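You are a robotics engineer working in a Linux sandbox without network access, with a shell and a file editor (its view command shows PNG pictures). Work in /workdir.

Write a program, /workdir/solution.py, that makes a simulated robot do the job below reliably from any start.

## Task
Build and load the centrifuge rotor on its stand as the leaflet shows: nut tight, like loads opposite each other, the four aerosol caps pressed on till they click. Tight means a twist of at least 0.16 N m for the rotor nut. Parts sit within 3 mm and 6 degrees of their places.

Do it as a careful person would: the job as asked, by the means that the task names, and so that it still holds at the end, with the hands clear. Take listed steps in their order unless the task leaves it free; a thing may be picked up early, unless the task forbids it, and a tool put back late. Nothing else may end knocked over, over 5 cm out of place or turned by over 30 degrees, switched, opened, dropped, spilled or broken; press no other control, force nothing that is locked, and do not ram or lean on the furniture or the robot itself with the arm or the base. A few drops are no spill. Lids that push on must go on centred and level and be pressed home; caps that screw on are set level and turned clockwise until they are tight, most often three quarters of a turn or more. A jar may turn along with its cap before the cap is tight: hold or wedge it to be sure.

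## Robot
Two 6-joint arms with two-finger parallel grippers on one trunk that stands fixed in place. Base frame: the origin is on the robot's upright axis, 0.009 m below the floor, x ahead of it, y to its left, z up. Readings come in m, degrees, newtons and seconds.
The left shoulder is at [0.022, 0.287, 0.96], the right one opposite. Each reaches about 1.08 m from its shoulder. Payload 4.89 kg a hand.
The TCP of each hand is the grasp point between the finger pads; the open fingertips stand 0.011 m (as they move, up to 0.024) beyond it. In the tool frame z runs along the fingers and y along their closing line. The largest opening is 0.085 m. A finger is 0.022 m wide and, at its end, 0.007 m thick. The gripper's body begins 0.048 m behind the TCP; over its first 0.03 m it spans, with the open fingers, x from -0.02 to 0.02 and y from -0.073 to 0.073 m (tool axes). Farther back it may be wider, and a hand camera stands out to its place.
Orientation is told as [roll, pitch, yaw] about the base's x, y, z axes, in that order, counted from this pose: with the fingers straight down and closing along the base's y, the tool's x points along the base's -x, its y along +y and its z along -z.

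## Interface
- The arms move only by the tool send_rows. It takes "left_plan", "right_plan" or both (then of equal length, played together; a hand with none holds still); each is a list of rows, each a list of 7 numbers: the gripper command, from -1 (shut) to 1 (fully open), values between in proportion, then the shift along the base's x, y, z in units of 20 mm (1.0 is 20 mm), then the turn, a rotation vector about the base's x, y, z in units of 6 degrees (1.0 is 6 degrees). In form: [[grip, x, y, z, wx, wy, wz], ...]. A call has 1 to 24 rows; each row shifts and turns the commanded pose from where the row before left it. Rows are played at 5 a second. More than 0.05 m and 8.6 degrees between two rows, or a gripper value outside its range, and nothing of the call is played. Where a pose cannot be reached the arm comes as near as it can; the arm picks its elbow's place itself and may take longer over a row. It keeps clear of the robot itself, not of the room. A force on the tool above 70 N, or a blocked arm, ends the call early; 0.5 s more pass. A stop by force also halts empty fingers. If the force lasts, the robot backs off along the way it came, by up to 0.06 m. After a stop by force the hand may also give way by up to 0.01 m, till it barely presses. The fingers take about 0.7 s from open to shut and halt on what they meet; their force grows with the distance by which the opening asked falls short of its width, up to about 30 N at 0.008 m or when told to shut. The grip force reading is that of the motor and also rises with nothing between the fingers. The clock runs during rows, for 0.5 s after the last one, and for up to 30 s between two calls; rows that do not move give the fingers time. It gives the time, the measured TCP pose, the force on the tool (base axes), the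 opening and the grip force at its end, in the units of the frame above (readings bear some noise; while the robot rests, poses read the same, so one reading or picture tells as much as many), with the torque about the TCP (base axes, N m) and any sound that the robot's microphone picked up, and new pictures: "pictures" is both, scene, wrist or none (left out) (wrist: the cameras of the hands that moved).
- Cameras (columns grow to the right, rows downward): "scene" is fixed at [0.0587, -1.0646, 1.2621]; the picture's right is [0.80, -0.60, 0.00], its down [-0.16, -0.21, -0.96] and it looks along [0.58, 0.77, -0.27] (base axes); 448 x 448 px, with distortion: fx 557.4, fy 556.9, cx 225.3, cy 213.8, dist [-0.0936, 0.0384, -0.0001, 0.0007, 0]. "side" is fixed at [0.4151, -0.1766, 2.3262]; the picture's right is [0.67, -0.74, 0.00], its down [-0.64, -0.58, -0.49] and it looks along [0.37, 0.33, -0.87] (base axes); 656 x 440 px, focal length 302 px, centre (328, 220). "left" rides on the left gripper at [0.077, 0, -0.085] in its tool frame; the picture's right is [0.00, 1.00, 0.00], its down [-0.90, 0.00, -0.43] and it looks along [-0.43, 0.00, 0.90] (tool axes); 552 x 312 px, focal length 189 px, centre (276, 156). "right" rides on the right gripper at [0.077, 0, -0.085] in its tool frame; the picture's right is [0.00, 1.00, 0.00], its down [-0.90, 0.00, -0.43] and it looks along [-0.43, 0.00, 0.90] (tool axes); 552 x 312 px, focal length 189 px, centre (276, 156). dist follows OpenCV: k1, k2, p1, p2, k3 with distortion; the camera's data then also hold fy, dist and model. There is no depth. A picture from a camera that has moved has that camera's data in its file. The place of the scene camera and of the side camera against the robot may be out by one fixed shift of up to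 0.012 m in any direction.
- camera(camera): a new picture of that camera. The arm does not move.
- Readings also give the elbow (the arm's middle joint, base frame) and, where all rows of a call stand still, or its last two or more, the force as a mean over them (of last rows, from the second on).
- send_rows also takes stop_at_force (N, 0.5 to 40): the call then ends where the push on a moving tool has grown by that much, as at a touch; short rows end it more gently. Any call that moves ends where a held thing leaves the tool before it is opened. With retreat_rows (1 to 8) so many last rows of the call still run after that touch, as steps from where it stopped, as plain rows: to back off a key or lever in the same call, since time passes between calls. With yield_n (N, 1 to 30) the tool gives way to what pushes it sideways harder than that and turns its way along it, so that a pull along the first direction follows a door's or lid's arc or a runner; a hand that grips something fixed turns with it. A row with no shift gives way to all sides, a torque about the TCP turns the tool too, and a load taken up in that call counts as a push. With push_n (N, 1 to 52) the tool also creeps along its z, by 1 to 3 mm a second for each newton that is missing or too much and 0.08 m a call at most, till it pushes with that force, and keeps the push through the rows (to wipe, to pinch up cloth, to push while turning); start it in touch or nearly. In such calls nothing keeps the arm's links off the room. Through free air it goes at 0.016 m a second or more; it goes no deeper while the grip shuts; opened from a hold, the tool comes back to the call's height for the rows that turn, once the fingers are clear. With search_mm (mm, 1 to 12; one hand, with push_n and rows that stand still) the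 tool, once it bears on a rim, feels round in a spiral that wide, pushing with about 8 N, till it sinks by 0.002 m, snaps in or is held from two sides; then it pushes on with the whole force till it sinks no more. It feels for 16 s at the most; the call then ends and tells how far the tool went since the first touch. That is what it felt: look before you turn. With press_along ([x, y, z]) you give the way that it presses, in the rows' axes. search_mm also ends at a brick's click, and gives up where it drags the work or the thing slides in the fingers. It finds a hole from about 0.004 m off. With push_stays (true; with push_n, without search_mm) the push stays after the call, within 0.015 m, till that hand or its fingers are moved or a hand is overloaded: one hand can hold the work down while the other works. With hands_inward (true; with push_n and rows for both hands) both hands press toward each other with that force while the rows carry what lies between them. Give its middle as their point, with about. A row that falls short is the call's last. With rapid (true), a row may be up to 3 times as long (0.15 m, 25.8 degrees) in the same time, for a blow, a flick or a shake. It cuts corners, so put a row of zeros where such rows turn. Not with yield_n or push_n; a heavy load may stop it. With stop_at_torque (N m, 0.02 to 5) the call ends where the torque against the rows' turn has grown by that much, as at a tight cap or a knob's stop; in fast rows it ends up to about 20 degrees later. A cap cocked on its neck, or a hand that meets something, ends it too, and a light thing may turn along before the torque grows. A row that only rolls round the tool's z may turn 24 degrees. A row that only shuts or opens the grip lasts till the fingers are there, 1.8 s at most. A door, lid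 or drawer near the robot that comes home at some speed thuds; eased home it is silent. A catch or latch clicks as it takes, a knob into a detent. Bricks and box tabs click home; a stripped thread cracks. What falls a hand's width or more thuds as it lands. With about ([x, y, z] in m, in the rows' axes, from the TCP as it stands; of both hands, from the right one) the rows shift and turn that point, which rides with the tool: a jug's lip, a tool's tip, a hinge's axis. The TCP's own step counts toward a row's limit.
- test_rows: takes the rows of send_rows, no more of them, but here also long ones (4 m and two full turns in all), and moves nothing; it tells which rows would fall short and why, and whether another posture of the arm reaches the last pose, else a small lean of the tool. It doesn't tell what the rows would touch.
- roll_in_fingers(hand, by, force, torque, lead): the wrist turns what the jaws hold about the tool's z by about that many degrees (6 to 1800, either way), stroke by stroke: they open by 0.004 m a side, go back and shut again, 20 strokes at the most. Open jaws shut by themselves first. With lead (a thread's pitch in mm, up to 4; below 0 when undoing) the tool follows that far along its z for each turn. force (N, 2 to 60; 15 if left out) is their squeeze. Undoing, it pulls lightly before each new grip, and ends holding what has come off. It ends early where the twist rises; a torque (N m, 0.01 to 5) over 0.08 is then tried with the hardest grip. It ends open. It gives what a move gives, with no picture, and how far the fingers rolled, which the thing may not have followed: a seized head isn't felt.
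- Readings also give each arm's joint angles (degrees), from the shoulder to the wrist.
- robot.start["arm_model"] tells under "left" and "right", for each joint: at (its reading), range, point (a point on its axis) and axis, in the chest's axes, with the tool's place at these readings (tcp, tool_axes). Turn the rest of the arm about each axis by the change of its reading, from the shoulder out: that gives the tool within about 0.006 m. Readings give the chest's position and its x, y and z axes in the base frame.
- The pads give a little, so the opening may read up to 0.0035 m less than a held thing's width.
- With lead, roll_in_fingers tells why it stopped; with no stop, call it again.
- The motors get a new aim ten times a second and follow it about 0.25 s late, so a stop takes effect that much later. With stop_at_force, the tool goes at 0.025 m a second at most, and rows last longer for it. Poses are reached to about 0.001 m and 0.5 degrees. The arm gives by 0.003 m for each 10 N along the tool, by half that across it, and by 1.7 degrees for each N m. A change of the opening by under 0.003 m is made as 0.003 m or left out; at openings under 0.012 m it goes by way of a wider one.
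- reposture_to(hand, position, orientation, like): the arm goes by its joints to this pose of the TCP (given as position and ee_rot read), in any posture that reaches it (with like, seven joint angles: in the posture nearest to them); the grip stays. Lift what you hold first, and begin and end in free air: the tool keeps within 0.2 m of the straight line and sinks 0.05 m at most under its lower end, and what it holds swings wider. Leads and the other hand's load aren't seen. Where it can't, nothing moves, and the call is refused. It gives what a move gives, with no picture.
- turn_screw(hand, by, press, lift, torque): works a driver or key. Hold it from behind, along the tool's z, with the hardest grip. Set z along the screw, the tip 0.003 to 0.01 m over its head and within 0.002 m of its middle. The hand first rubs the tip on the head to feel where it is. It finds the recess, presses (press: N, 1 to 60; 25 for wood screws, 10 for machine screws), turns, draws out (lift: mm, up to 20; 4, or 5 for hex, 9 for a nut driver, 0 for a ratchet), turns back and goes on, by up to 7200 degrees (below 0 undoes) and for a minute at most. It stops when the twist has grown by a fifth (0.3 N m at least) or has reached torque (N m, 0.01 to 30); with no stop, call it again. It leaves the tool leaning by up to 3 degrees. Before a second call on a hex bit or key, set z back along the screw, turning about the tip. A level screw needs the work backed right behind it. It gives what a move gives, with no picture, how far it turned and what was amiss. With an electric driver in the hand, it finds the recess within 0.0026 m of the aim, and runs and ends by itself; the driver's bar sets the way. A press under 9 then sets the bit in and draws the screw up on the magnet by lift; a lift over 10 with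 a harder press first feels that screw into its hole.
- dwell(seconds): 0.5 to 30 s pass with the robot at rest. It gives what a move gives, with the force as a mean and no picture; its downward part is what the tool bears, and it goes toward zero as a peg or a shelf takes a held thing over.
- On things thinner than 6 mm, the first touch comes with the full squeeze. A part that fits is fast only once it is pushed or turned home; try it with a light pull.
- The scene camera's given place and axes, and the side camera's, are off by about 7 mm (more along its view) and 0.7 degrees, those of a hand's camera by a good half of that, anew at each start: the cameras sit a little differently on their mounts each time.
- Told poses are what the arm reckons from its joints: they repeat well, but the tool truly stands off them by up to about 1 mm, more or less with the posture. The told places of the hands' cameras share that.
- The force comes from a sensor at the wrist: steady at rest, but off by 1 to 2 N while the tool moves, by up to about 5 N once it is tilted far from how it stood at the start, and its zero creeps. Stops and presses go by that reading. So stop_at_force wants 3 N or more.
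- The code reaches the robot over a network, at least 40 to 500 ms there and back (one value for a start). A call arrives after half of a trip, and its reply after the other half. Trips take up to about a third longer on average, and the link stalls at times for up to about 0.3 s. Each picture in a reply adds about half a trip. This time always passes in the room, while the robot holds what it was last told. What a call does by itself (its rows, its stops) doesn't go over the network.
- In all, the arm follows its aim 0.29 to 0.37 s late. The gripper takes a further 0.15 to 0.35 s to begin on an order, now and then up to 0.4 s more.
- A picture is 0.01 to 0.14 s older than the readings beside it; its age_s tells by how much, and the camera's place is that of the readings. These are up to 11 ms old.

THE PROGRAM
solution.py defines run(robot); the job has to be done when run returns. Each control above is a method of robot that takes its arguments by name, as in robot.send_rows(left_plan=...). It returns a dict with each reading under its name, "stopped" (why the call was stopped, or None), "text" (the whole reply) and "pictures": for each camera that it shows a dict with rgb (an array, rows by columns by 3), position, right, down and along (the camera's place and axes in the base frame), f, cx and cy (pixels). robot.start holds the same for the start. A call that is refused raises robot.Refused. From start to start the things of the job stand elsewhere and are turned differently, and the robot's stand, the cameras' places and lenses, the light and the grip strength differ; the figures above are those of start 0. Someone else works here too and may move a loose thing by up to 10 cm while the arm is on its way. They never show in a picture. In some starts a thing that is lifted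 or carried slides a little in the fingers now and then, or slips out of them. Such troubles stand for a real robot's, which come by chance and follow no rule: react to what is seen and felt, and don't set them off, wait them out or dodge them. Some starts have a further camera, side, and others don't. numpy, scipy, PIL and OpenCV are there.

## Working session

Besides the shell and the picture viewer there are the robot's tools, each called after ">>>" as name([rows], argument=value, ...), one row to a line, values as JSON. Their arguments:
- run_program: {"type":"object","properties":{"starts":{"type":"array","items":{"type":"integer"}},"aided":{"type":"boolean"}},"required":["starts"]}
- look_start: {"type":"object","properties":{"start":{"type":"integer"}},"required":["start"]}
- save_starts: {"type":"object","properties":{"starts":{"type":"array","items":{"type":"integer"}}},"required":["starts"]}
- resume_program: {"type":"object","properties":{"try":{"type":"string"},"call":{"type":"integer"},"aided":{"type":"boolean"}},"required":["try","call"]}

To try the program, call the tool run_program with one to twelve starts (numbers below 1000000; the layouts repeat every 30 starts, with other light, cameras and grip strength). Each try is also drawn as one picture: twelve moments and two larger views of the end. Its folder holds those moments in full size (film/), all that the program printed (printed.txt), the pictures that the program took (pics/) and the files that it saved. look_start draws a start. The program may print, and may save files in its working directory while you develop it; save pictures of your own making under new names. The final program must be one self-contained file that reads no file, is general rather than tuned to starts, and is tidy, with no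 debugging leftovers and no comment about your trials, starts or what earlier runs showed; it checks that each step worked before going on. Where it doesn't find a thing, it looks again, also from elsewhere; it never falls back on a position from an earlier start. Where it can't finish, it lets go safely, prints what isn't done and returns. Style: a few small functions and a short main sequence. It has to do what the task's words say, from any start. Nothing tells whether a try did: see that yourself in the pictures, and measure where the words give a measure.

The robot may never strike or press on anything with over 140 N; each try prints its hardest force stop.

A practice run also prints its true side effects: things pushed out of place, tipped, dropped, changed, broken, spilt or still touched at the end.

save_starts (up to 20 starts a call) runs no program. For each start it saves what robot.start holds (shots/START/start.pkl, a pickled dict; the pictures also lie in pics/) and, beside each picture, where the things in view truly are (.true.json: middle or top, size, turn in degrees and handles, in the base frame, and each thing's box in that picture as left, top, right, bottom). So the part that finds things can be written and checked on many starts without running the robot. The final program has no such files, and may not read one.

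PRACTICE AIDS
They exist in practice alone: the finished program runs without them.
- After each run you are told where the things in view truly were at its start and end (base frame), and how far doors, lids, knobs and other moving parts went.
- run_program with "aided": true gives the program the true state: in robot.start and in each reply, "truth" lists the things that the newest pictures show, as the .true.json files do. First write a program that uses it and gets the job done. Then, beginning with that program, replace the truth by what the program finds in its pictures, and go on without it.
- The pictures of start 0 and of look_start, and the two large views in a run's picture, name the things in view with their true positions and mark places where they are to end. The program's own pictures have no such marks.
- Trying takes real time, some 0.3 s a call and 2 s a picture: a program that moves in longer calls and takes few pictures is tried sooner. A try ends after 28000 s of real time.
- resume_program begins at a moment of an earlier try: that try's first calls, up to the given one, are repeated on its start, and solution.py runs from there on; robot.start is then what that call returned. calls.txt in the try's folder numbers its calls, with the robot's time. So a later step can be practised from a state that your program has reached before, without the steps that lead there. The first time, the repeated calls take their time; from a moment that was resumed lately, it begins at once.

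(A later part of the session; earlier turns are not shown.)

```bash
cd /workdir/dev; cat src/3_vision.py src/4_find.py | grep -v '#DEV$'
```

```text
# ---------------------------------------------------------------- pictures

def sharpness(image):
    """How much steeper its strongest edges are than after a blur of two pixels."""
    fine, coarse = (cv2.magnitude(cv2.Sobel(i, -1, 1, 0), cv2.Sobel(i, -1, 0, 1)) + 1e-6
                    for i in (image, cv2.GaussianBlur(image, (0, 0), 2)))
    return np.median((cv2.dilate(fine, np.ones((3, 3))) / coarse)[coarse >= np.percentile(coarse, 99)])


class View:
    """A hand camera's picture, with its edge and colour maps."""

    def __init__(self, arm, picture):
        self.arm, self.rgb = arm, picture["rgb"]
        self.f, self.centre = picture["f"], np.array([picture["cx"], picture["cy"]]) - 0.5
        self.told = shift(picture["position"])
        self.told[:3, :3] = Rotation.from_matrix(np.c_[picture["right"], picture["down"], picture["along"]]).as_matrix()
        self.gripper, self.tool = gripper_shape(round(arm.opening / MM)), arm.told

    @property
    def T(self):
        return shift(-self.arm.origin) @ self.told @ self.arm.mount

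    def carried_along(self):
        """The same picture as if taken from where the hand is now: true to what the hand holds."""
        view = copy(self)
        view.told, view.unblocked = self.arm.told @ inv(self.tool) @ self.told, np.ones(self.rgb.shape[:2], bool)
        return view

    def as_then(self, things):
        """The things, with the one in the hand where it was when the picture was taken."""
        tool = shift(-self.arm.origin) @ self.tool
        return [Part(t.kind, tool @ t.local) if t.holder is self.arm else t for t in things]

    def project(self, points, T=np.eye(4)):
        q = apply(inv(self.T) @ T, points)
        return self.f * q[..., :2] / np.maximum(q[..., 2:], 1e-3) + self.centre

    def inside(self, uv):
        return ((uv > 3) & (uv < np.array(self.rgb.shape[1::-1]) - 4)).all(-1)

    def pixels(self, uv):
        uv = np.clip(uv + 0.5, 0, np.array(self.rgb.shape[1::-1]) - 1).astype(int)
        return uv[..., 1], uv[..., 0]

    def shows(self, points, things=()):
        """Which points are in the picture and hidden neither by the gripper nor by the things."""
        uv, eye = self.project(points), self.T[:3, 3]
        seen = self.inside(uv) & self.unblocked[self.pixels(uv)]
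        for thing in things:
            back = inv(thing.T)
            seen[seen] = ~thing.shape.hides(apply(back, points[seen]), apply(back, eye))
        return seen

    def covered(self, things):
        """The pixels that the things take up."""
        mask = np.zeros(self.rgb.shape[:2], np.uint8)
        for thing in things:
            uv = self.project(thing.shape.points, thing.T)
            if self.inside(uv).any() and abs(uv).max() < 3000:
                cv2.fillConvexPoly(mask, cv2.convexHull(np.round(uv).astype(np.int32)), 1)
        return cv2.dilate(mask, np.ones((5, 5))) > 0

    @cached_property
    def unblocked(self):
        rows, columns = self.rgb.shape[:2]
        vu = grid(np.arange(1, rows, 3), np.arange(1, columns, 3))
        camera = inv(self.tool) @ self.told @ self.arm.mount
        ends = apply(camera, np.c_[(vu[:, ::-1] - self.centre) / self.f, np.ones(len(vu))])
        hidden = self.gripper.hides(ends, camera[:3, 3]).reshape(len(range(1, rows, 3)), -1)
        return cv2.resize(hidden.astype(np.float32), (columns, rows)) < 0.2

    @cached_property
    def lab(self):
        """The picture in Lab colours, sharpened if it is soft."""
        lab = cv2.GaussianBlur(cv2.cvtColor(self.rgb.astype(np.float32) / 255, cv2.COLOR_RGB2Lab), (0, 0), 0.6)
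        light = lab[..., 0].copy()
        lab[..., 0] += np.clip(4 * (2.45 - sharpness(light)), 0, 2.5) * (light - cv2.GaussianBlur(light, (0, 0), 1))
        return lab

    @cached_property
    def slopes(self):
        """For twelve directions, how clearly an edge runs across them at or next to each pixel."""
        gx, gy = (cv2.Sobel(self.lab, -1, *order, scale=1 / 8) for order in ((1, 0), (0, 1)))
        xx, xy, yy = (cv2.GaussianBlur(dot(a, b), (0, 0), 0.6) for a, b in ((gx, gx), (gx, gy), (gy, gy)))
        power, maps = xx + yy + 1e-6, []
        strength = power / (power + 1.5 + 0.5 * cv2.GaussianBlur(power, (0, 0), 3))
        for t in np.arange(12) * np.pi / 12:
            c, s = float(np.cos(t)), float(np.sin(t))
            aligned = (c * c * xx + 2 * c * s * xy + s * s * yy) / power
            maps.append(cv2.GaussianBlur(255 * strength * cv2.pow(aligned, 6), (0, 0), 0.8).astype(np.uint8))
        return np.array(maps)

    @cached_property
    def tint(self):
        """Logarithm of each colour channel over that of the white bench."""
        image = np.log(cv2.GaussianBlur(self.rgb.astype(np.float32), (0, 0), 1) + 8)
        spots = grid(np.arange(0.62, 1.1, 0.012), np.arange(-0.45, 0.45, 0.012), [0])
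        bench = image[self.pixels(self.project(spots[self.shows(spots)]))]
        bench = bench if len(bench) > 20 else image[::8, ::8].reshape(-1, 3)
        white = np.median(bench[bench.min(1) >= np.median(bench.min(1))], 0)
        self.arm.casts.append(white - white[1])
        return image - white[1] - np.median(self.arm.casts, 0)

    @cached_property
    def colours(self):
        r, g, b = self.tint.transpose(2, 0, 1)
        blue = ((b - r > 0.42) & (b - g > 0.24)).astype(np.uint8)
        for contour in cv2.findContours(blue, cv2.RETR_EXTERNAL, cv2.CHAIN_APPROX_SIMPLE)[0]:
            cv2.fillConvexPoly(blue, cv2.convexHull(contour), 1)
        neutral = abs(b - r) < 0.22 - 0.1 * g
        glinting = cv2.morphologyEx(g, cv2.MORPH_GRADIENT, np.ones((9, 9))) > 0.3
        return {"red": (r - g > 0.45) & (g - b < 0.5 * (r - g)), "yellow": (g - b > 0.35) & (r - g < 0.4) & (r > g),
                "blue": blue > 0, "clear": (b - r > 0.12) & (b - r < 0.7) & (b - g > 0.04),
                "black": (g < -0.7) & (abs(g - r) < 0.25), "grey": neutral & (g < -0.14) & (g > -0.8),
                "metal": neutral * np.maximum(np.minimum(-g, 1) * (g < -0.14), 0.4 * glinting)}

    def nearest_edges(self, uv, normals, reach):
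        """Offset along each normal to the likeliest edge, and how clear (0 to 1) that edge is."""
        s = np.arange(-np.ceil(reach) - 1.5, np.ceil(reach) + 1.6, 0.5)
        line = (uv[:, None] + s[:, None] * normals[:, None]).astype(np.float32)
        along = (normals[:, None, ::-1] * [1, -1]).astype(np.float32)
        profile = sum(cv2.remap(self.lab, line + k * along, None, cv2.INTER_CUBIC, borderMode=cv2.BORDER_REPLICATE)
                      for k in (-1, 0, 1)) / 3
        g, s = norm(profile[:, 2:] - profile[:, :-2], axis=2), s[2:-2]
        peaks = g[:, 1:-1] * ((g[:, 1:-1] >= g[:, :-2]) & (g[:, 1:-1] > g[:, 2:]))
        i, k = np.arange(len(uv)), (np.sqrt(peaks) * np.exp(-(s / reach) ** 2)).argmax(1)
        a, b, c = g[i, k], g[i, k + 1], g[i, k + 2]
        offset = s[k] + np.clip((a - c) / (a - 2 * b + c - 1e-6), -1, 1) / 4
        return offset, peaks[i, k] ** 2 / (peaks[i, k] ** 2 + 4)


class Outline:
    """The edge samples of a part that a view should show."""

    def __init__(self, view, part, things=(), most=400):
        self.view, self.part = view, part
        shape, eye = part.shape, apply(inv(part.T), view.T[:3, 3])
        i = shape.facing(eye)[:most]
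        i = i[~shape.hides(shape.points[i], eye)]
        opaque = [t for t in things if t is not part and t.kind is not CAP]
        seen = view.shows(apply(part.T, shape.points[i]), opaque)
        self.points, self.tangents = shape.points[i[seen]], shape.tangents[i[seen]]
        self.share = seen.sum() / max(len(seen), 1)
        self.weight = self.share / max(norm(eye - shape.centre), 0.2) ** 2
        self.slack = max(1, 0.13 / norm(eye - self.points, axis=1).min(initial=1))

    def trace(self):
        """Places in the picture and the normals there."""
        uv, ahead = self.view.project(np.array([self.points, self.points + 1e-4 * self.tangents]), self.part.T)
        return uv, unit(ahead - uv)[:, ::-1] * [1, -1]

    def likeness(self, offsets):
        """How well it lies on edges after each of these shifts, in the picture or in space."""
        uv, normals = self.trace()
        bins = np.round(np.arctan2(normals[:, 1], normals[:, 0]) * 12 / np.pi).astype(int) % 12
        if offsets.shape[1] == 2:
            moved = uv + offsets[:, None]
        else:
            moved = self.view.project(apply(self.part.T, self.points) + offsets[:, None])
        return self.view.slopes[(bins, *self.view.pixels(moved))].mean(1) / 255

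    def match(self, reach):
        """Pairs the samples with edges; over a long reach, by sliding the whole outline."""
        uv, self.normals = self.trace()
        if reach > 6:
            offsets = grid(*[np.arange(-reach, reach + 1)] * 2)
            scores = self.likeness(offsets) * (1 - 0.1 * dot(offsets, offsets) / reach ** 2)
            self.targets, self.clarity = uv + offsets[scores.argmax()], np.full(len(uv), scores.max() ** 2)
        else:
            offset, self.clarity = self.view.nearest_edges(uv, self.normals, reach)
            self.targets = uv + offset[:, None] * self.normals

    def misses(self):
        return dot(self.view.project(self.points, self.part.T) - self.targets, self.normals)

    def support(self):
        """The share of it that lies right on an edge."""
        self.match(1.5 * self.slack)
        return np.mean(self.clarity * (abs(self.misses()) < 0.8 * self.slack))


def outlines(views, parts, things=(), most=400):
    every = (Outline(view, part, things, most) for view in views for part in parts
             if view.inside(view.project(part.shape.points[:40], part.T)).sum() > 4)
    return [o for o in every if o.share > 0.15 and len(o.points) > 8]


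def fit(lines, place, spread, reaches):
    """Adjusts the numbers that place() takes, each zero give or take its spread, till the outlines lie on edges."""
    spread = np.asarray(spread, float)
    x, free = np.zeros(len(spread)), np.eye(len(spread))[spread > 0]

    def misses(x):
        place(x * spread)
        return np.concatenate([o.misses() for o in lines])

    for reach in reaches if lines else ():
        for o in lines:
            o.match(reach)
        trust = np.concatenate([o.clarity * min(1, 80 * o.share / len(o.points)) for o in lines])
        r, step = misses(x), np.zeros(len(free))
        J = np.array([misses(x + 1e-3 * e) - r for e in free]).T / 1e-3
        for width in np.array([2, 1.4, 1, 1, 1]) * 0.3 * reach:
            w = trust / (1 + ((r + J @ step) / width) ** 2) ** 2
            step = -np.linalg.solve(J.T @ (J * w[:, None]) + np.eye(len(free)), J.T @ (w * r) + free @ x)
        x = x + step @ free
        place(x * spread)


def refine(part, lines, frame, spread, reaches=(4, 3, 2, 1.5)):
    """Fits a part's pose; the spread is for shifts along and turns about the axes of the frame."""
    before = inv(frame) @ part.T

    def place(x):
        part.T = frame @ nudge(x) @ before

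    fit(lines, place, spread, reaches)


def support(lines):
    return np.average([o.support() for o in lines], weights=[o.weight for o in lines]) if lines else 0.0


# ---------------------------------------------------------------- finding the parts

SLIDING, TUMBLING = (0.01, 0.01, 0, 0, 0, 0.2), (0.01, 0.01, 0.01, 0.2, 0.2, 0.2)
BENCH_X, BENCH_Y = np.arange(0.5, 1.18, 0.005), np.arange(-0.65, 0.7, 0.005)
HEADINGS = np.array([turn(Z, angle) for angle in range(0, 360, 15)])
FOUND, SURE = 0.42, 0.6
LOOKALIKE = {BUCKET: 0.55}  # what grey clutter, such as the leaflet's drawings, may score


def colour_share(views, kind, T, things=()):
    """How much of the part's painted piece shows its colour."""
    points, hits = apply(T, kind.paint), []
    for view in views:
        hits.extend(view.colours[kind.colour][view.pixels(view.project(points[view.shows(points, things)]))])
    return np.count_nonzero(hits) / max(len(hits), 1)


def colour_spots(views, kind, rest, count, things=(), heights=(0,)):
    """Places over the bench, other than the things', at which the views agree on the kind's colour."""
    alike = [t for t in things if kind.colour in (t.kind.colour, "grey", "metal") or t.kind is NUT]
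    paint = apply(rest, kind.paint)
    cells = grid(BENCH_X, BENCH_Y, np.add.outer(heights, [paint[:, 2].min(), paint[:, 2].max()]).ravel())
    votes, voters = np.zeros(len(cells)), np.full(len(cells), 0.3)
    for view in views:
        weight = view.shows(cells) * np.minimum(1, 0.12 / dot(cells - view.T[:3, 3], cells - view.T[:3, 3]))
        pixels = view.pixels(view.project(cells))
        free = ~view.covered(alike)[pixels]
        votes += weight * free * view.colours[kind.colour][pixels]
        voters += weight * np.where(free, 1, 0.4)
    share = (votes / voters).reshape(len(BENCH_X), len(BENCH_Y), -1, 2).prod(3)
    size = max(1.0, np.ptp(paint[:, :2], axis=0).mean() / 0.015)
    score = np.atleast_3d(cv2.GaussianBlur(share, (0, 0), size) - 0.8 * cv2.GaussianBlur(share, (0, 0), size + 3))
    spots = []
    while len(spots) < count and score.max() > 0.03:
        i, j, k = np.unravel_index(score.argmax(), score.shape)
        spots.append(np.array([BENCH_X[i], BENCH_Y[j], paint[:, 2].mean() + heights[k]]))
        distance = np.hypot(BENCH_X[:, None] - BENCH_X[i], BENCH_Y - BENCH_Y[j])
        score *= np.interp(distance / kind.span, [1.3, 1.4, 3], [0, 0.6, 1])[..., None]
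    return spots


def turned_poses(kind, rest, spot):
    """The part in each of its distinct turns about the upright, with its painted piece at the spot."""
    standing = abs(rest[2, 2]) > 0.9
    span = (360 / kind.folds if kind.folds else 1) if standing else 180 if kind is CAP else 360
    centred = shift(-apply(rest, kind.paint).mean(0) * [1, 1, 0]) @ rest
    step = 4 if kind is CROSS or kind in TUBES else 10
    return [shift(spot * [1, 1, 0]) @ turn(Z, yaw) @ centred for yaw in np.arange(0, span, step)]


def best_views(views, spot, things, count):
    probes = spot + grid([-0.02, 0.02], [-0.02, 0.02], [-0.005, 0.02])
    worth = [view.shows(probes, things).mean() ** 2 / norm(view.T[:3, 3] - spot) for view in views]
    return [views[i] for i in np.argsort(worth)[::-1][:count] if worth[i] > 0.3 * max(worth)]


def match_at(views, kind, poses, things, span=0):
    """The part as it fits the pictures best when slid a little from one of the poses, and a score for it."""
    spot = apply(poses[0], kind.paint).mean(0)
    views = best_views(views, spot, things, 4)
    span = max(span, kind.span)
    moves = grid(*[np.arange(-span, span, 0.002)] * 2, [0])
    best, part = 0.0, Part(kind, poses[0])
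    for T in poses:
        lines = outlines(views[:3], [Part(kind, T)], most=400 if kind is CROSS else 90)
        scores = sum(o.share * o.likeness(o.view.project(spot + moves) - o.view.project(spot)) for o in lines)
        scores = scores / (0.3 + sum(o.share for o in lines))
        if np.max(scores) > best:
            best, part.T = scores.max(), shift(moves[scores.argmax()]) @ T
    refine(part, outlines(views, [part], things), shift(part.middle), SLIDING, (7, 4, 3, 2, 1.5))
    return presence(views, part, things), part


def rough_matches(views, kind, poses):
    """Parts in the poses, the likeliest first, by views that needn't quite agree on their place."""
    offsets = grid(*[np.arange(-12, 13, 1.5)] * 2)
    views = best_views(views, apply(poses[0], kind.paint).mean(0), (), 4)
    return sorted((Part(kind, T) for T in poses), key=lambda part: -sum(
        o.share * o.likeness(offsets).max() for o in outlines(views, [part], most=400 if kind is CROSS else 90)))


def match_tumbled(views, kind, spot, things):
    """As match_at, for a part that may lean on or lie on top of other things."""
    poses = [nudge([*spot, *spin]) @ shift(-kind.paint.mean(0)) for spin in Rotation.random(2000, 0).as_rotvec()]
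    poses = [T for T in poses if kind is not CROSS or T[2, 2] > 0.3]
    views, parts = best_views(views, spot, things, 4), rough_matches(views, kind, poses)
    for count, reaches in ((40, (14, 6, 5, 4)), (15, (5, 4, 3)), (5, (3, 2, 1.5))):
        for part in parts[:count]:
            refine(part, outlines(views, [part], things), shift(part.middle), TUMBLING, reaches)
        parts = sorted(parts[:count], key=lambda part: -presence(views, part, things))
    return min(presence(views, parts[0], things), 1 if is_borne(parts[0], things) else FOUND), parts[0]


def is_borne(part, things):
    """Whether the part isn't sunk in the bench, and touches something under or around its middle."""
    touches = [a.edges[b.distance(a.edges) < 0.006] for thing in things for a, b in ((part, thing), (thing, part))]
    feet = np.concatenate([part.edges[part.edges[:, 2] < 0.006], *touches]) - part.middle
    return part.edges[:, 2].min() > -0.003 and (feet @ HEADINGS[:, :3, 0].T).max(0, initial=-1).min() > -0.012


def presence(views, part, things):
    """How surely (0 to 1) the views show the part at its place."""
    others = [t for t in things if t is not part]
    return support(outlines(views, [part], others)) * min(1, 1.4 * colour_share(views, part.kind, part.T, others))


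def still_there(views, part, things):
    """As presence, for a part that was found before: clear edges alone will do, and hidden it counts as there."""
    lines = outlines(views, [part], things)
    return max(presence(views, part, things), support(lines) - 0.2) if lines else 1


def credibility(views, part):
    """From 0 to 1: how well the views see a place; clutter looks like anything from afar or from one side."""
    weights = sorted(o.weight for o in outlines(views, [part]))
    return min(1, 0.5 + sum(weights[-4:-1]) / 30)


def mouth_evidence(view, part, things):
    """From -1 to 1: how clearly the view shows a cap or an adapter open at the end where it should be.

    A cap's open end shows one blue wall less than its closed one. An adapter's shows dark bores.
    """
    sight = view.T[:3, 3] - part.middle
    slant, others = unit(sight) @ part.T[:3, 2], [t for t in things if t is not part]
    face = grid(np.linspace(-0.011, 0.011, 7), np.linspace(-0.018, 0.018, 11), [0])
    near, far = (apply(part.T, face + part.kind.height * Z * top) for top in (slant > 0, slant < 0))
    if part.kind is CAP:
        blueness, free = view.tint[..., 2] - view.tint[..., 0], ~view.covered(others)
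        ends = [view.pixels(view.project(end[view.shows(end)])) for end in (near, far)]
        near, far = (np.log(np.maximum(blueness[end][free[end]], 0.03)) for end in ends)
        if not 0.42 < abs(slant) < 0.88 or min(len(near), len(far)) < 30:
            return 0
        top_near = (np.median(near) - np.median(far) + 0.33) / 0.6
    else:
        if abs(slant) < 0.42 or view.shows(near, others).mean() < 0.9:
            return 0
        light = view.tint[..., 0][view.pixels(view.project(near))].reshape(7, 11)
        top_near = ((light[0] + light[6]) / 2 - light[3]).max() / 0.15 - 1
    return np.clip(top_near, -1, 1) * np.sign(slant) * min(1, 0.15 / dot(sight, sight))


def flip(part):
    part.T = part.T @ shift(part.kind.height * Z) @ turn(Y, 180)


def calibrate(arms, views, parts, reaches):
    """Fits the cameras' mounts and the bench's height, along with the parts that show them."""
    mounts, origins, poses = [a.mount for a in arms], [a.origin for a in arms], [p.T for p in parts]

    def place(x):
        for arm, mount, origin, change in zip(arms, mounts, origins, x[1:19].reshape(2, 9)):
            arm.mount, arm.origin = mount @ nudge(change), origin + change[6:] + x[0] * Z
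        for part, T, (dx, dy, yaw) in zip(parts, poses, x[19:].reshape(-1, 3)):
            part.T = T @ nudge([dx, dy, 0, 0, 0, yaw])

    lines = [o for o in outlines(views, parts, parts, most=250) if o.share > 0.5 and o.weight > 3]
    spread = [0.01] + 2 * (3 * [0.005] + 3 * [0.01] + 3 * [2e-4]) + len(parts) * [0.01, 0.01, 0.1]
    fit(lines, place, spread, reaches)
    return support(lines)
```

```bash
cd /workdir/dev; cat src/6_plan.py | grep -v '#DEV$'
```

```text
# ---------------------------------------------------------------- planning

HOVER, PADS = 0.085, 0.012 * Z
STRAIGHT, SKEWS, WIDER_PER_DEGREE = (0,), (0, 14, -14, 28, -28), 0.0007
Grasp = namedtuple("Grasp", "T width tilt cost")
Move = namedtuple("Move", "cost arm part grasp start skew goal final")


def raised(T, height):
    return shift(height * Z) @ T


@lru_cache(None)
def hand_balls(opening):
    """Centres (tool frame) and radii of balls that enclose the hand, with a margin."""
    tip, half = fingertip(opening) / MM, opening / 2 / MM
    one_side = [(grid([-11, -4, 4, 11], [half, half + 7.5], tip - np.array([0, 6, 12, 20, 30])), 0.8),
                (grid([-7, 7], [half + 10], tip - np.array([22, 32])), 6),
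                (grid([-12, 0, 12], [half + 7, half + 18], [tip - 45]), 10),
                (grid([-12, 12], [half / 2 + 10, half / 2 + 26, half / 2 + 39], [tip / 2 - 52]), 12),
                (grid([-15, 15], np.arange(6, 70, 12), [-53]), 7),
                (grid([-11, 11], [8, 25, 42, 58], [-66, -80]), 12)]
    body = [(grid([0], [0], [-108, -140, -175]), 44), (grid([0], [0], [-215, -262]), 56),
            (grid([82], [0], [-96]), 27), (grid([-42], [0], [-96]), 24)]
    groups = body + one_side + [(centres * [1, -1, 1], radius) for centres, radius in one_side]
    return np.concatenate([c for c, _ in groups]) * MM, np.concatenate([np.full(len(c), r) for c, r in groups]) * MM


def room_around(centres, radii, things):
    """For rows of balls, how far (up to 3 cm) each row stays from the bench and the things."""
    room = np.minimum(centres[..., 2] - radii, 0.03)
    for thing in things:
        offset = centres - thing.middle
        near = dot(offset, offset) < (thing.shape.radius + radii + 0.03) ** 2
        if near.any():
            distance = thing.distance(centres[near]) - np.broadcast_to(radii, near.shape)[near]
            room[near] = np.minimum(room[near], distance)
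    return room.min(1)


def clearance(arm, poses, opening, things, held=None):
    """For each tool pose, how clear arm, hand and load are; -1 where out of reach."""
    q, room = arm.joints(poses), np.full(len(poses), -1.0)
    centres, radii = hand_balls(round(opening, 4))
    if held:
        load = apply(held.local, held.shape.points[:120])
        centres, radii = np.r_[centres, load], np.r_[radii, np.zeros(len(load))]
    reached = np.flatnonzero(arm.reaches(poses))
    for i in (reached[k:k + 100] for k in range(0, len(reached), 100)):
        wrist = arm.links(q[i])[1]
        room[i] = room_around(np.concatenate([apply_each(poses[i], centres), wrist], 1),
                              np.r_[radii, np.full(wrist.shape[1], 0.06)], things)
    return room


def top_grasps(kind, yaws, depth):
    """Tool poses in the part's frame that reach so deep below its top, with every lean about the closing line."""
    for yaw, tilt in product(yaws, range(-70, 71, 10)):
        width, lean = kind.widths[int(yaw == 0)], turn(Y, -tilt)
        frame = shift((kind.height - depth + 0.011 * abs(lean[0]).sum()) * Z) @ turn(Z, yaw)
        yield Grasp(frame @ lean @ DOWN @ shift((0.011 - fingertip(width)) * Z), width, tilt, 0)


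def tip_grasps(kind, yaws):
    """The same with the fingertips, from all round: at its top, middle and foot, and end to end."""
    levels = [(kind.height - 0.009, kind.widths), *((share * kind.height, kind.widths[-2:]) for share in (0.42, 0.13))]
    holds = [(shift(height * Z) @ turn(Z, yaw), widths[int(yaw == 0)]) for height, widths in levels for yaw in yaws]
    holds.append((shift(kind.shape.centre) @ turn(X, 90), kind.height))
    for (frame, width), tilt in product(holds, range(-160, 181, 20)):
        cos, sin = np.cos(np.radians(tilt)), np.sin(np.radians(tilt))
        inset = min(0.007, (kind.widths.min() / 2 - 0.0015) / (abs(cos) + abs(sin)))
        contact = [np.sign(round(cos * sin, 3)) * (inset - 0.011), 0, fingertip(width) - inset]
        yield Grasp(frame @ turn(Y, -tilt) @ DOWN @ inv(shift(contact)), width, tilt, 0.5)


@lru_cache(None)
def grasps(kind):
    """Those grasps in which nothing but the pads touches the part."""
    def fits(grasp):
        pads = grid(np.linspace(-0.012, 0.012, 9), np.array([-0.5, 0.5]) * (grasp.width + 0.002),
                    fingertip(grasp.width) - np.arange(-0.001, 0.04, 0.003))
        centres, radii = hand_balls(grasp.width + 0.003)
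        return (grasp.width < 0.075 and kind.shape.distance(apply(grasp.T, pads)).min() > 0
                and (kind.shape.distance(apply(grasp.T, centres)) > radii - 0.003).all())

    yaws = range(0, 90, 15) if kind is CROSS else (0, 90) if kind.folds else (0,)
    return [*top_grasps(kind, yaws, kind.depth), *(() if kind is CROSS else filter(fits, tip_grasps(kind, yaws)))]


def symmetries(kind):
    return np.array([turn(Z, angle) for angle in range(0, 360, 360 // (kind.folds or 24))])


def spun(poses, point, degrees):
    """The poses after a turn about the upright through a point that is given in their own frame."""
    moved = poses @ shift(point)
    moved[..., :3, :3] = turn(Z, degrees)[:3, :3] @ moved[..., :3, :3]
    return moved @ shift(-point)


def hold_costs(arms, kind, every, poses, things, skew=0, hover=HOVER):
    """For each pose of a part, arm and grasp: how awkward it is, and under which of the part's symmetries."""
    tools = np.array(poses)[:, None, None] @ symmetries(kind) @ np.array([g.T for g in every])[:, None]
    tools, play = spun(tools, PADS, skew), FINGER_PLAY + WIDER_PER_DEGREE * abs(skew)
    widths, surcharges = np.array([(g.width, g.cost) for g in every]).T[..., None]
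    lean, sideways = np.degrees(np.arccos(np.clip(-tools[..., 2, 2], -1, 1))), abs(tools[..., 2, 1])
    fair = (lean < 62) & (sideways < (0.75 if kind.folds else 0.3)) & (widths + play < WIDE + 0.006)
    costs = np.full((len(arms), *lean.shape), np.inf)
    for (cost, arm), width in product(zip(costs, arms), {g.width for g in every}):
        able, room = fair & (widths == width), np.ones(lean.shape)
        able[able] = arm.reaches(raised(tools[able], hover))
        for rise, opening in ((0, width + play), (0, width), (0.035, width + play)):
            room[able] = np.minimum(room[able], clearance(arm, raised(tools[able], rise), min(opening, WIDE), things))
            able &= room > 0
        q = arm.joints(tools[able])
        strain = (lean[able] / 50) ** 2 + (q[:, 5] / 170) ** 6 + (16 / q[:, 2]) ** 2 + abs(q[:, 5]) / 600
        cost[able] = strain + 0.001 / (room[able] + 0.001) + arm.reluctance(tools[able])
    costs += surcharges + sideways
    return costs.min(3).transpose(1, 0, 2), costs.argmin(3).transpose(1, 0, 2)


def pick_costs(arms, part, things, skews):
    """As hold_costs for a part where it is, with the skew between it and the closing fingers."""
    every = grasps(part.kind)
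    costs, turns = zip(*(hold_costs(arms, part.kind, every, [part.T], things, skew, 0.05) for skew in skews))
    costs = np.concatenate(costs) + np.sqrt(np.abs(skews))[:, None, None]
    return costs.min(0), np.choose(costs.argmin(0), np.concatenate(turns)), np.take(skews, costs.argmin(0))


def can_pick(bench, part, things, skews=SKEWS):
    return np.isfinite(pick_costs(bench.arms, part, [t for t in things if t is not part], skews)[0]).any()


def lane_to(bench, part, things):
    """The patches of the bench that an arm is low over while it takes the part from among the things."""
    costs, turns, skews = pick_costs(bench.arms, part, things, SKEWS)
    a, g = np.unravel_index(costs.argmin(), costs.shape)
    tool = spun(part.T @ symmetries(part.kind)[turns[a, g]] @ grasps(part.kind)[g].T, PADS, skews[a, g])
    wrist = bench.arms[a].links(bench.arms[a].joints(tool[None]))[1][0]
    hand = apply(tool, np.linspace(0 * Z, -HAND * Z, 4))
    return [Part(PATCH, shift([x, y, 0])) for x, y, z in (*wrist, *hand) if z < 0.16]


def free_spots(bench, kind, things):
    """Roomy places among those the parts came from, handy for one arm, the other, and both."""
    cells = grid(BENCH_X[::3], BENCH_Y[::3], [0.01])
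    cells = cells[[bench.margin(cell) > 0.01 for cell in cells]]
    room = np.min([t.distance(cells) for t in things], 0)
    fits = room > kind.shape.radius + 0.008
    cells, room = cells[fits], np.minimum(room[fits], 0.11)
    stretch = [np.maximum(norm((cells - arm.shoulder)[:, :2], axis=1) - 0.78, 0) for arm in bench.arms]
    aside = 0.1 * norm(cells - bench.stand.middle, axis=1)
    best = {np.argmax(room - s - aside) for s in (*stretch, sum(stretch))} if len(cells) else ()
    return [cells[i] * [1, 1, 0] for i in best]


def resting_places(bench, kind, things):
    """Poses in which a part can be set down for a while."""
    return [shift(spot) @ turn(Z, yaw) @ rest for spot in free_spots(bench, kind, things)
            for rest in kind.rests[int(kind in TUBES):]
            for yaw in range(0, 360 if abs(rest[2, 2]) < 0.5 else 360 // (kind.folds or 360), 30)]


def plan_move(bench, part, goals, stops=(), skews=STRAIGHT):
    """The first move that gets a part to one of the goals, a low one if it can: straight there, or to a stop."""
    kind, things, poses = part.kind, bench.others(part), [*goals, *stops]
    if part.holder:
        arms, every = [part.holder], [Grasp(inv(part.local), part.holder.opening, 0, 0)]
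        first = first_turns = skews = np.zeros((1, 1), int)
    else:
        arms, every = bench.arms, grasps(kind)
        first, first_turns, skews = pick_costs(arms, part, things, skews)
    costs, turns = hold_costs(arms, kind, every, poses, things)
    flat = costs.reshape(len(poses), -1)
    legs = np.array([(row + flat).min(1) for row in flat]) + 3
    onward = np.r_[[400 * (goal[2, 3] - goals[0][2, 3]) for goal in goals], np.full(len(stops), np.inf)]
    for _ in range(3):
        onward = np.minimum(onward, (legs + onward).min(1))
    total = 3 + first + costs + onward[:, None, None]
    stop, a, g = np.unravel_index(total.argmin(), total.shape)
    start, end = part.T @ symmetries(kind)[first_turns[a, g]], poses[stop] @ symmetries(kind)[turns[stop, a, g]]
    return Move(total.min(), arms[a], part, every[g], start, skews[a, g], end, stop < len(goals))


def best_move(bench, parts, seat):
    """The first move that gets one of the parts into the seat, without a stop unless that is awkward."""
    goals = [raised(seat.T, seat.kind.short + more) for more in ((0, 0.007) if seat.kind.short else (0,))]
    moves = [plan_move(bench, part, goals) for part in parts]
    if min(move.cost for move in moves) > 7:
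        moves = [plan_move(bench, part, goals, resting_places(bench, part.kind, bench.others(part))) for part in parts]
    return min(moves, key=FIRST)


def lifted(arm, T, height):
    """The pose raised to a height, and drawn in as far as the arm needs to reach it."""
    inward = unit((arm.shoulder - T[:3, 3]) * [1, 1, 0])
    tries = np.array([shift(d * inward) @ raised(T, max(height - T[2, 3], 0)) for d in np.arange(0, 0.2, 0.004)])
    return tries[arm.reaches(tries).argmax()]


def sweep(arm, A, B):
    """Poses from A to B with the joints turning evenly, one for each row."""
    qa, qb = arm.joints(np.array([A, B]))
    fine = arm.links(np.linspace(qa, qb, 9))[0]
    size = max(max(norm(move) / 0.038, norm(spin) / 8) for move, spin in map(gap, fine, fine[1:]))
    return arm.links(np.linspace(qa, qb, int(np.ceil(8 * size - 0.02)) + 1))[0][1:]


def route(arm, start, goal, opening, things, held=None):
    """The lowest way from start to goal that keeps well clear of the things."""
    def climb(T, height):
        return [lifted(arm, T, h) for h in (*np.arange(T[2, 3], height, 0.07), height)]

    start, end = lifted(arm, start, 0), lifted(arm, goal, 0)
    if not arm.reaches([start, end]).all():
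        raise Trouble("a pose is out of reach")
    ends = clearance(arm, np.array([start, end]), opening, things, held)
    best, shortfall = None, np.inf
    for height in np.arange(min(start[2, 3], end[2, 3]), 0.42, 0.03):
        corners = climb(start, height) + climb(end, height)[::-1]
        if arm.reaches(corners).all():
            way = np.concatenate([[start]] + [sweep(arm, A, B) for A, B in zip(corners, corners[1:])])
            q = arm.joints(way)
            dense = arm.links(np.concatenate([q[:-1] + t * np.diff(q, axis=0) for t in (0.33, 0.67)] + [q]))[0]
            wanted = np.min([room + 0.15 * norm(dense[:, :3, 3] - T[:3, 3], axis=1) - 0.002
                             for room, T in zip(ends, (start, end))] + [np.full(len(dense), 0.018)], 0)
            room = clearance(arm, dense, opening, things, held)
            missing = norm(np.maximum(wanted - room, 0), 4)
            if missing < shortfall and room.min() > min(0, ends.min() - 0.001):
                best, shortfall = [*way[1:-1], goal], missing
            if shortfall <= 0:
                break
    if best is None:
        raise Trouble("there is no clear way for the arm")
    return best


def camera_pose(point, distance, elevation, azimuth, row=110):
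    """The tool pose from which its camera sees the point in the given row of the picture."""
    slant = 25.5 + np.degrees(np.arctan((row - 156) / 189))
    sight = shift(point) @ turn(Z, azimuth) @ turn(Y, elevation - 90) @ shift(distance * Z)
    return sight @ turn(Y, slant) @ DOWN @ shift([-0.077, 0, 0.085])
```

```bash
cd /workdir/dev; cp /workdir/solution.py final_v3.py; cp -r src src_v8; md5sum /workdir/solution.py; df -h /workdir | tail -1
```

```text
545868d11dd22c5d5c53abac961753bc  /workdir/solution.py
/dev/vda        252G  8.9G   73G  11% /
```

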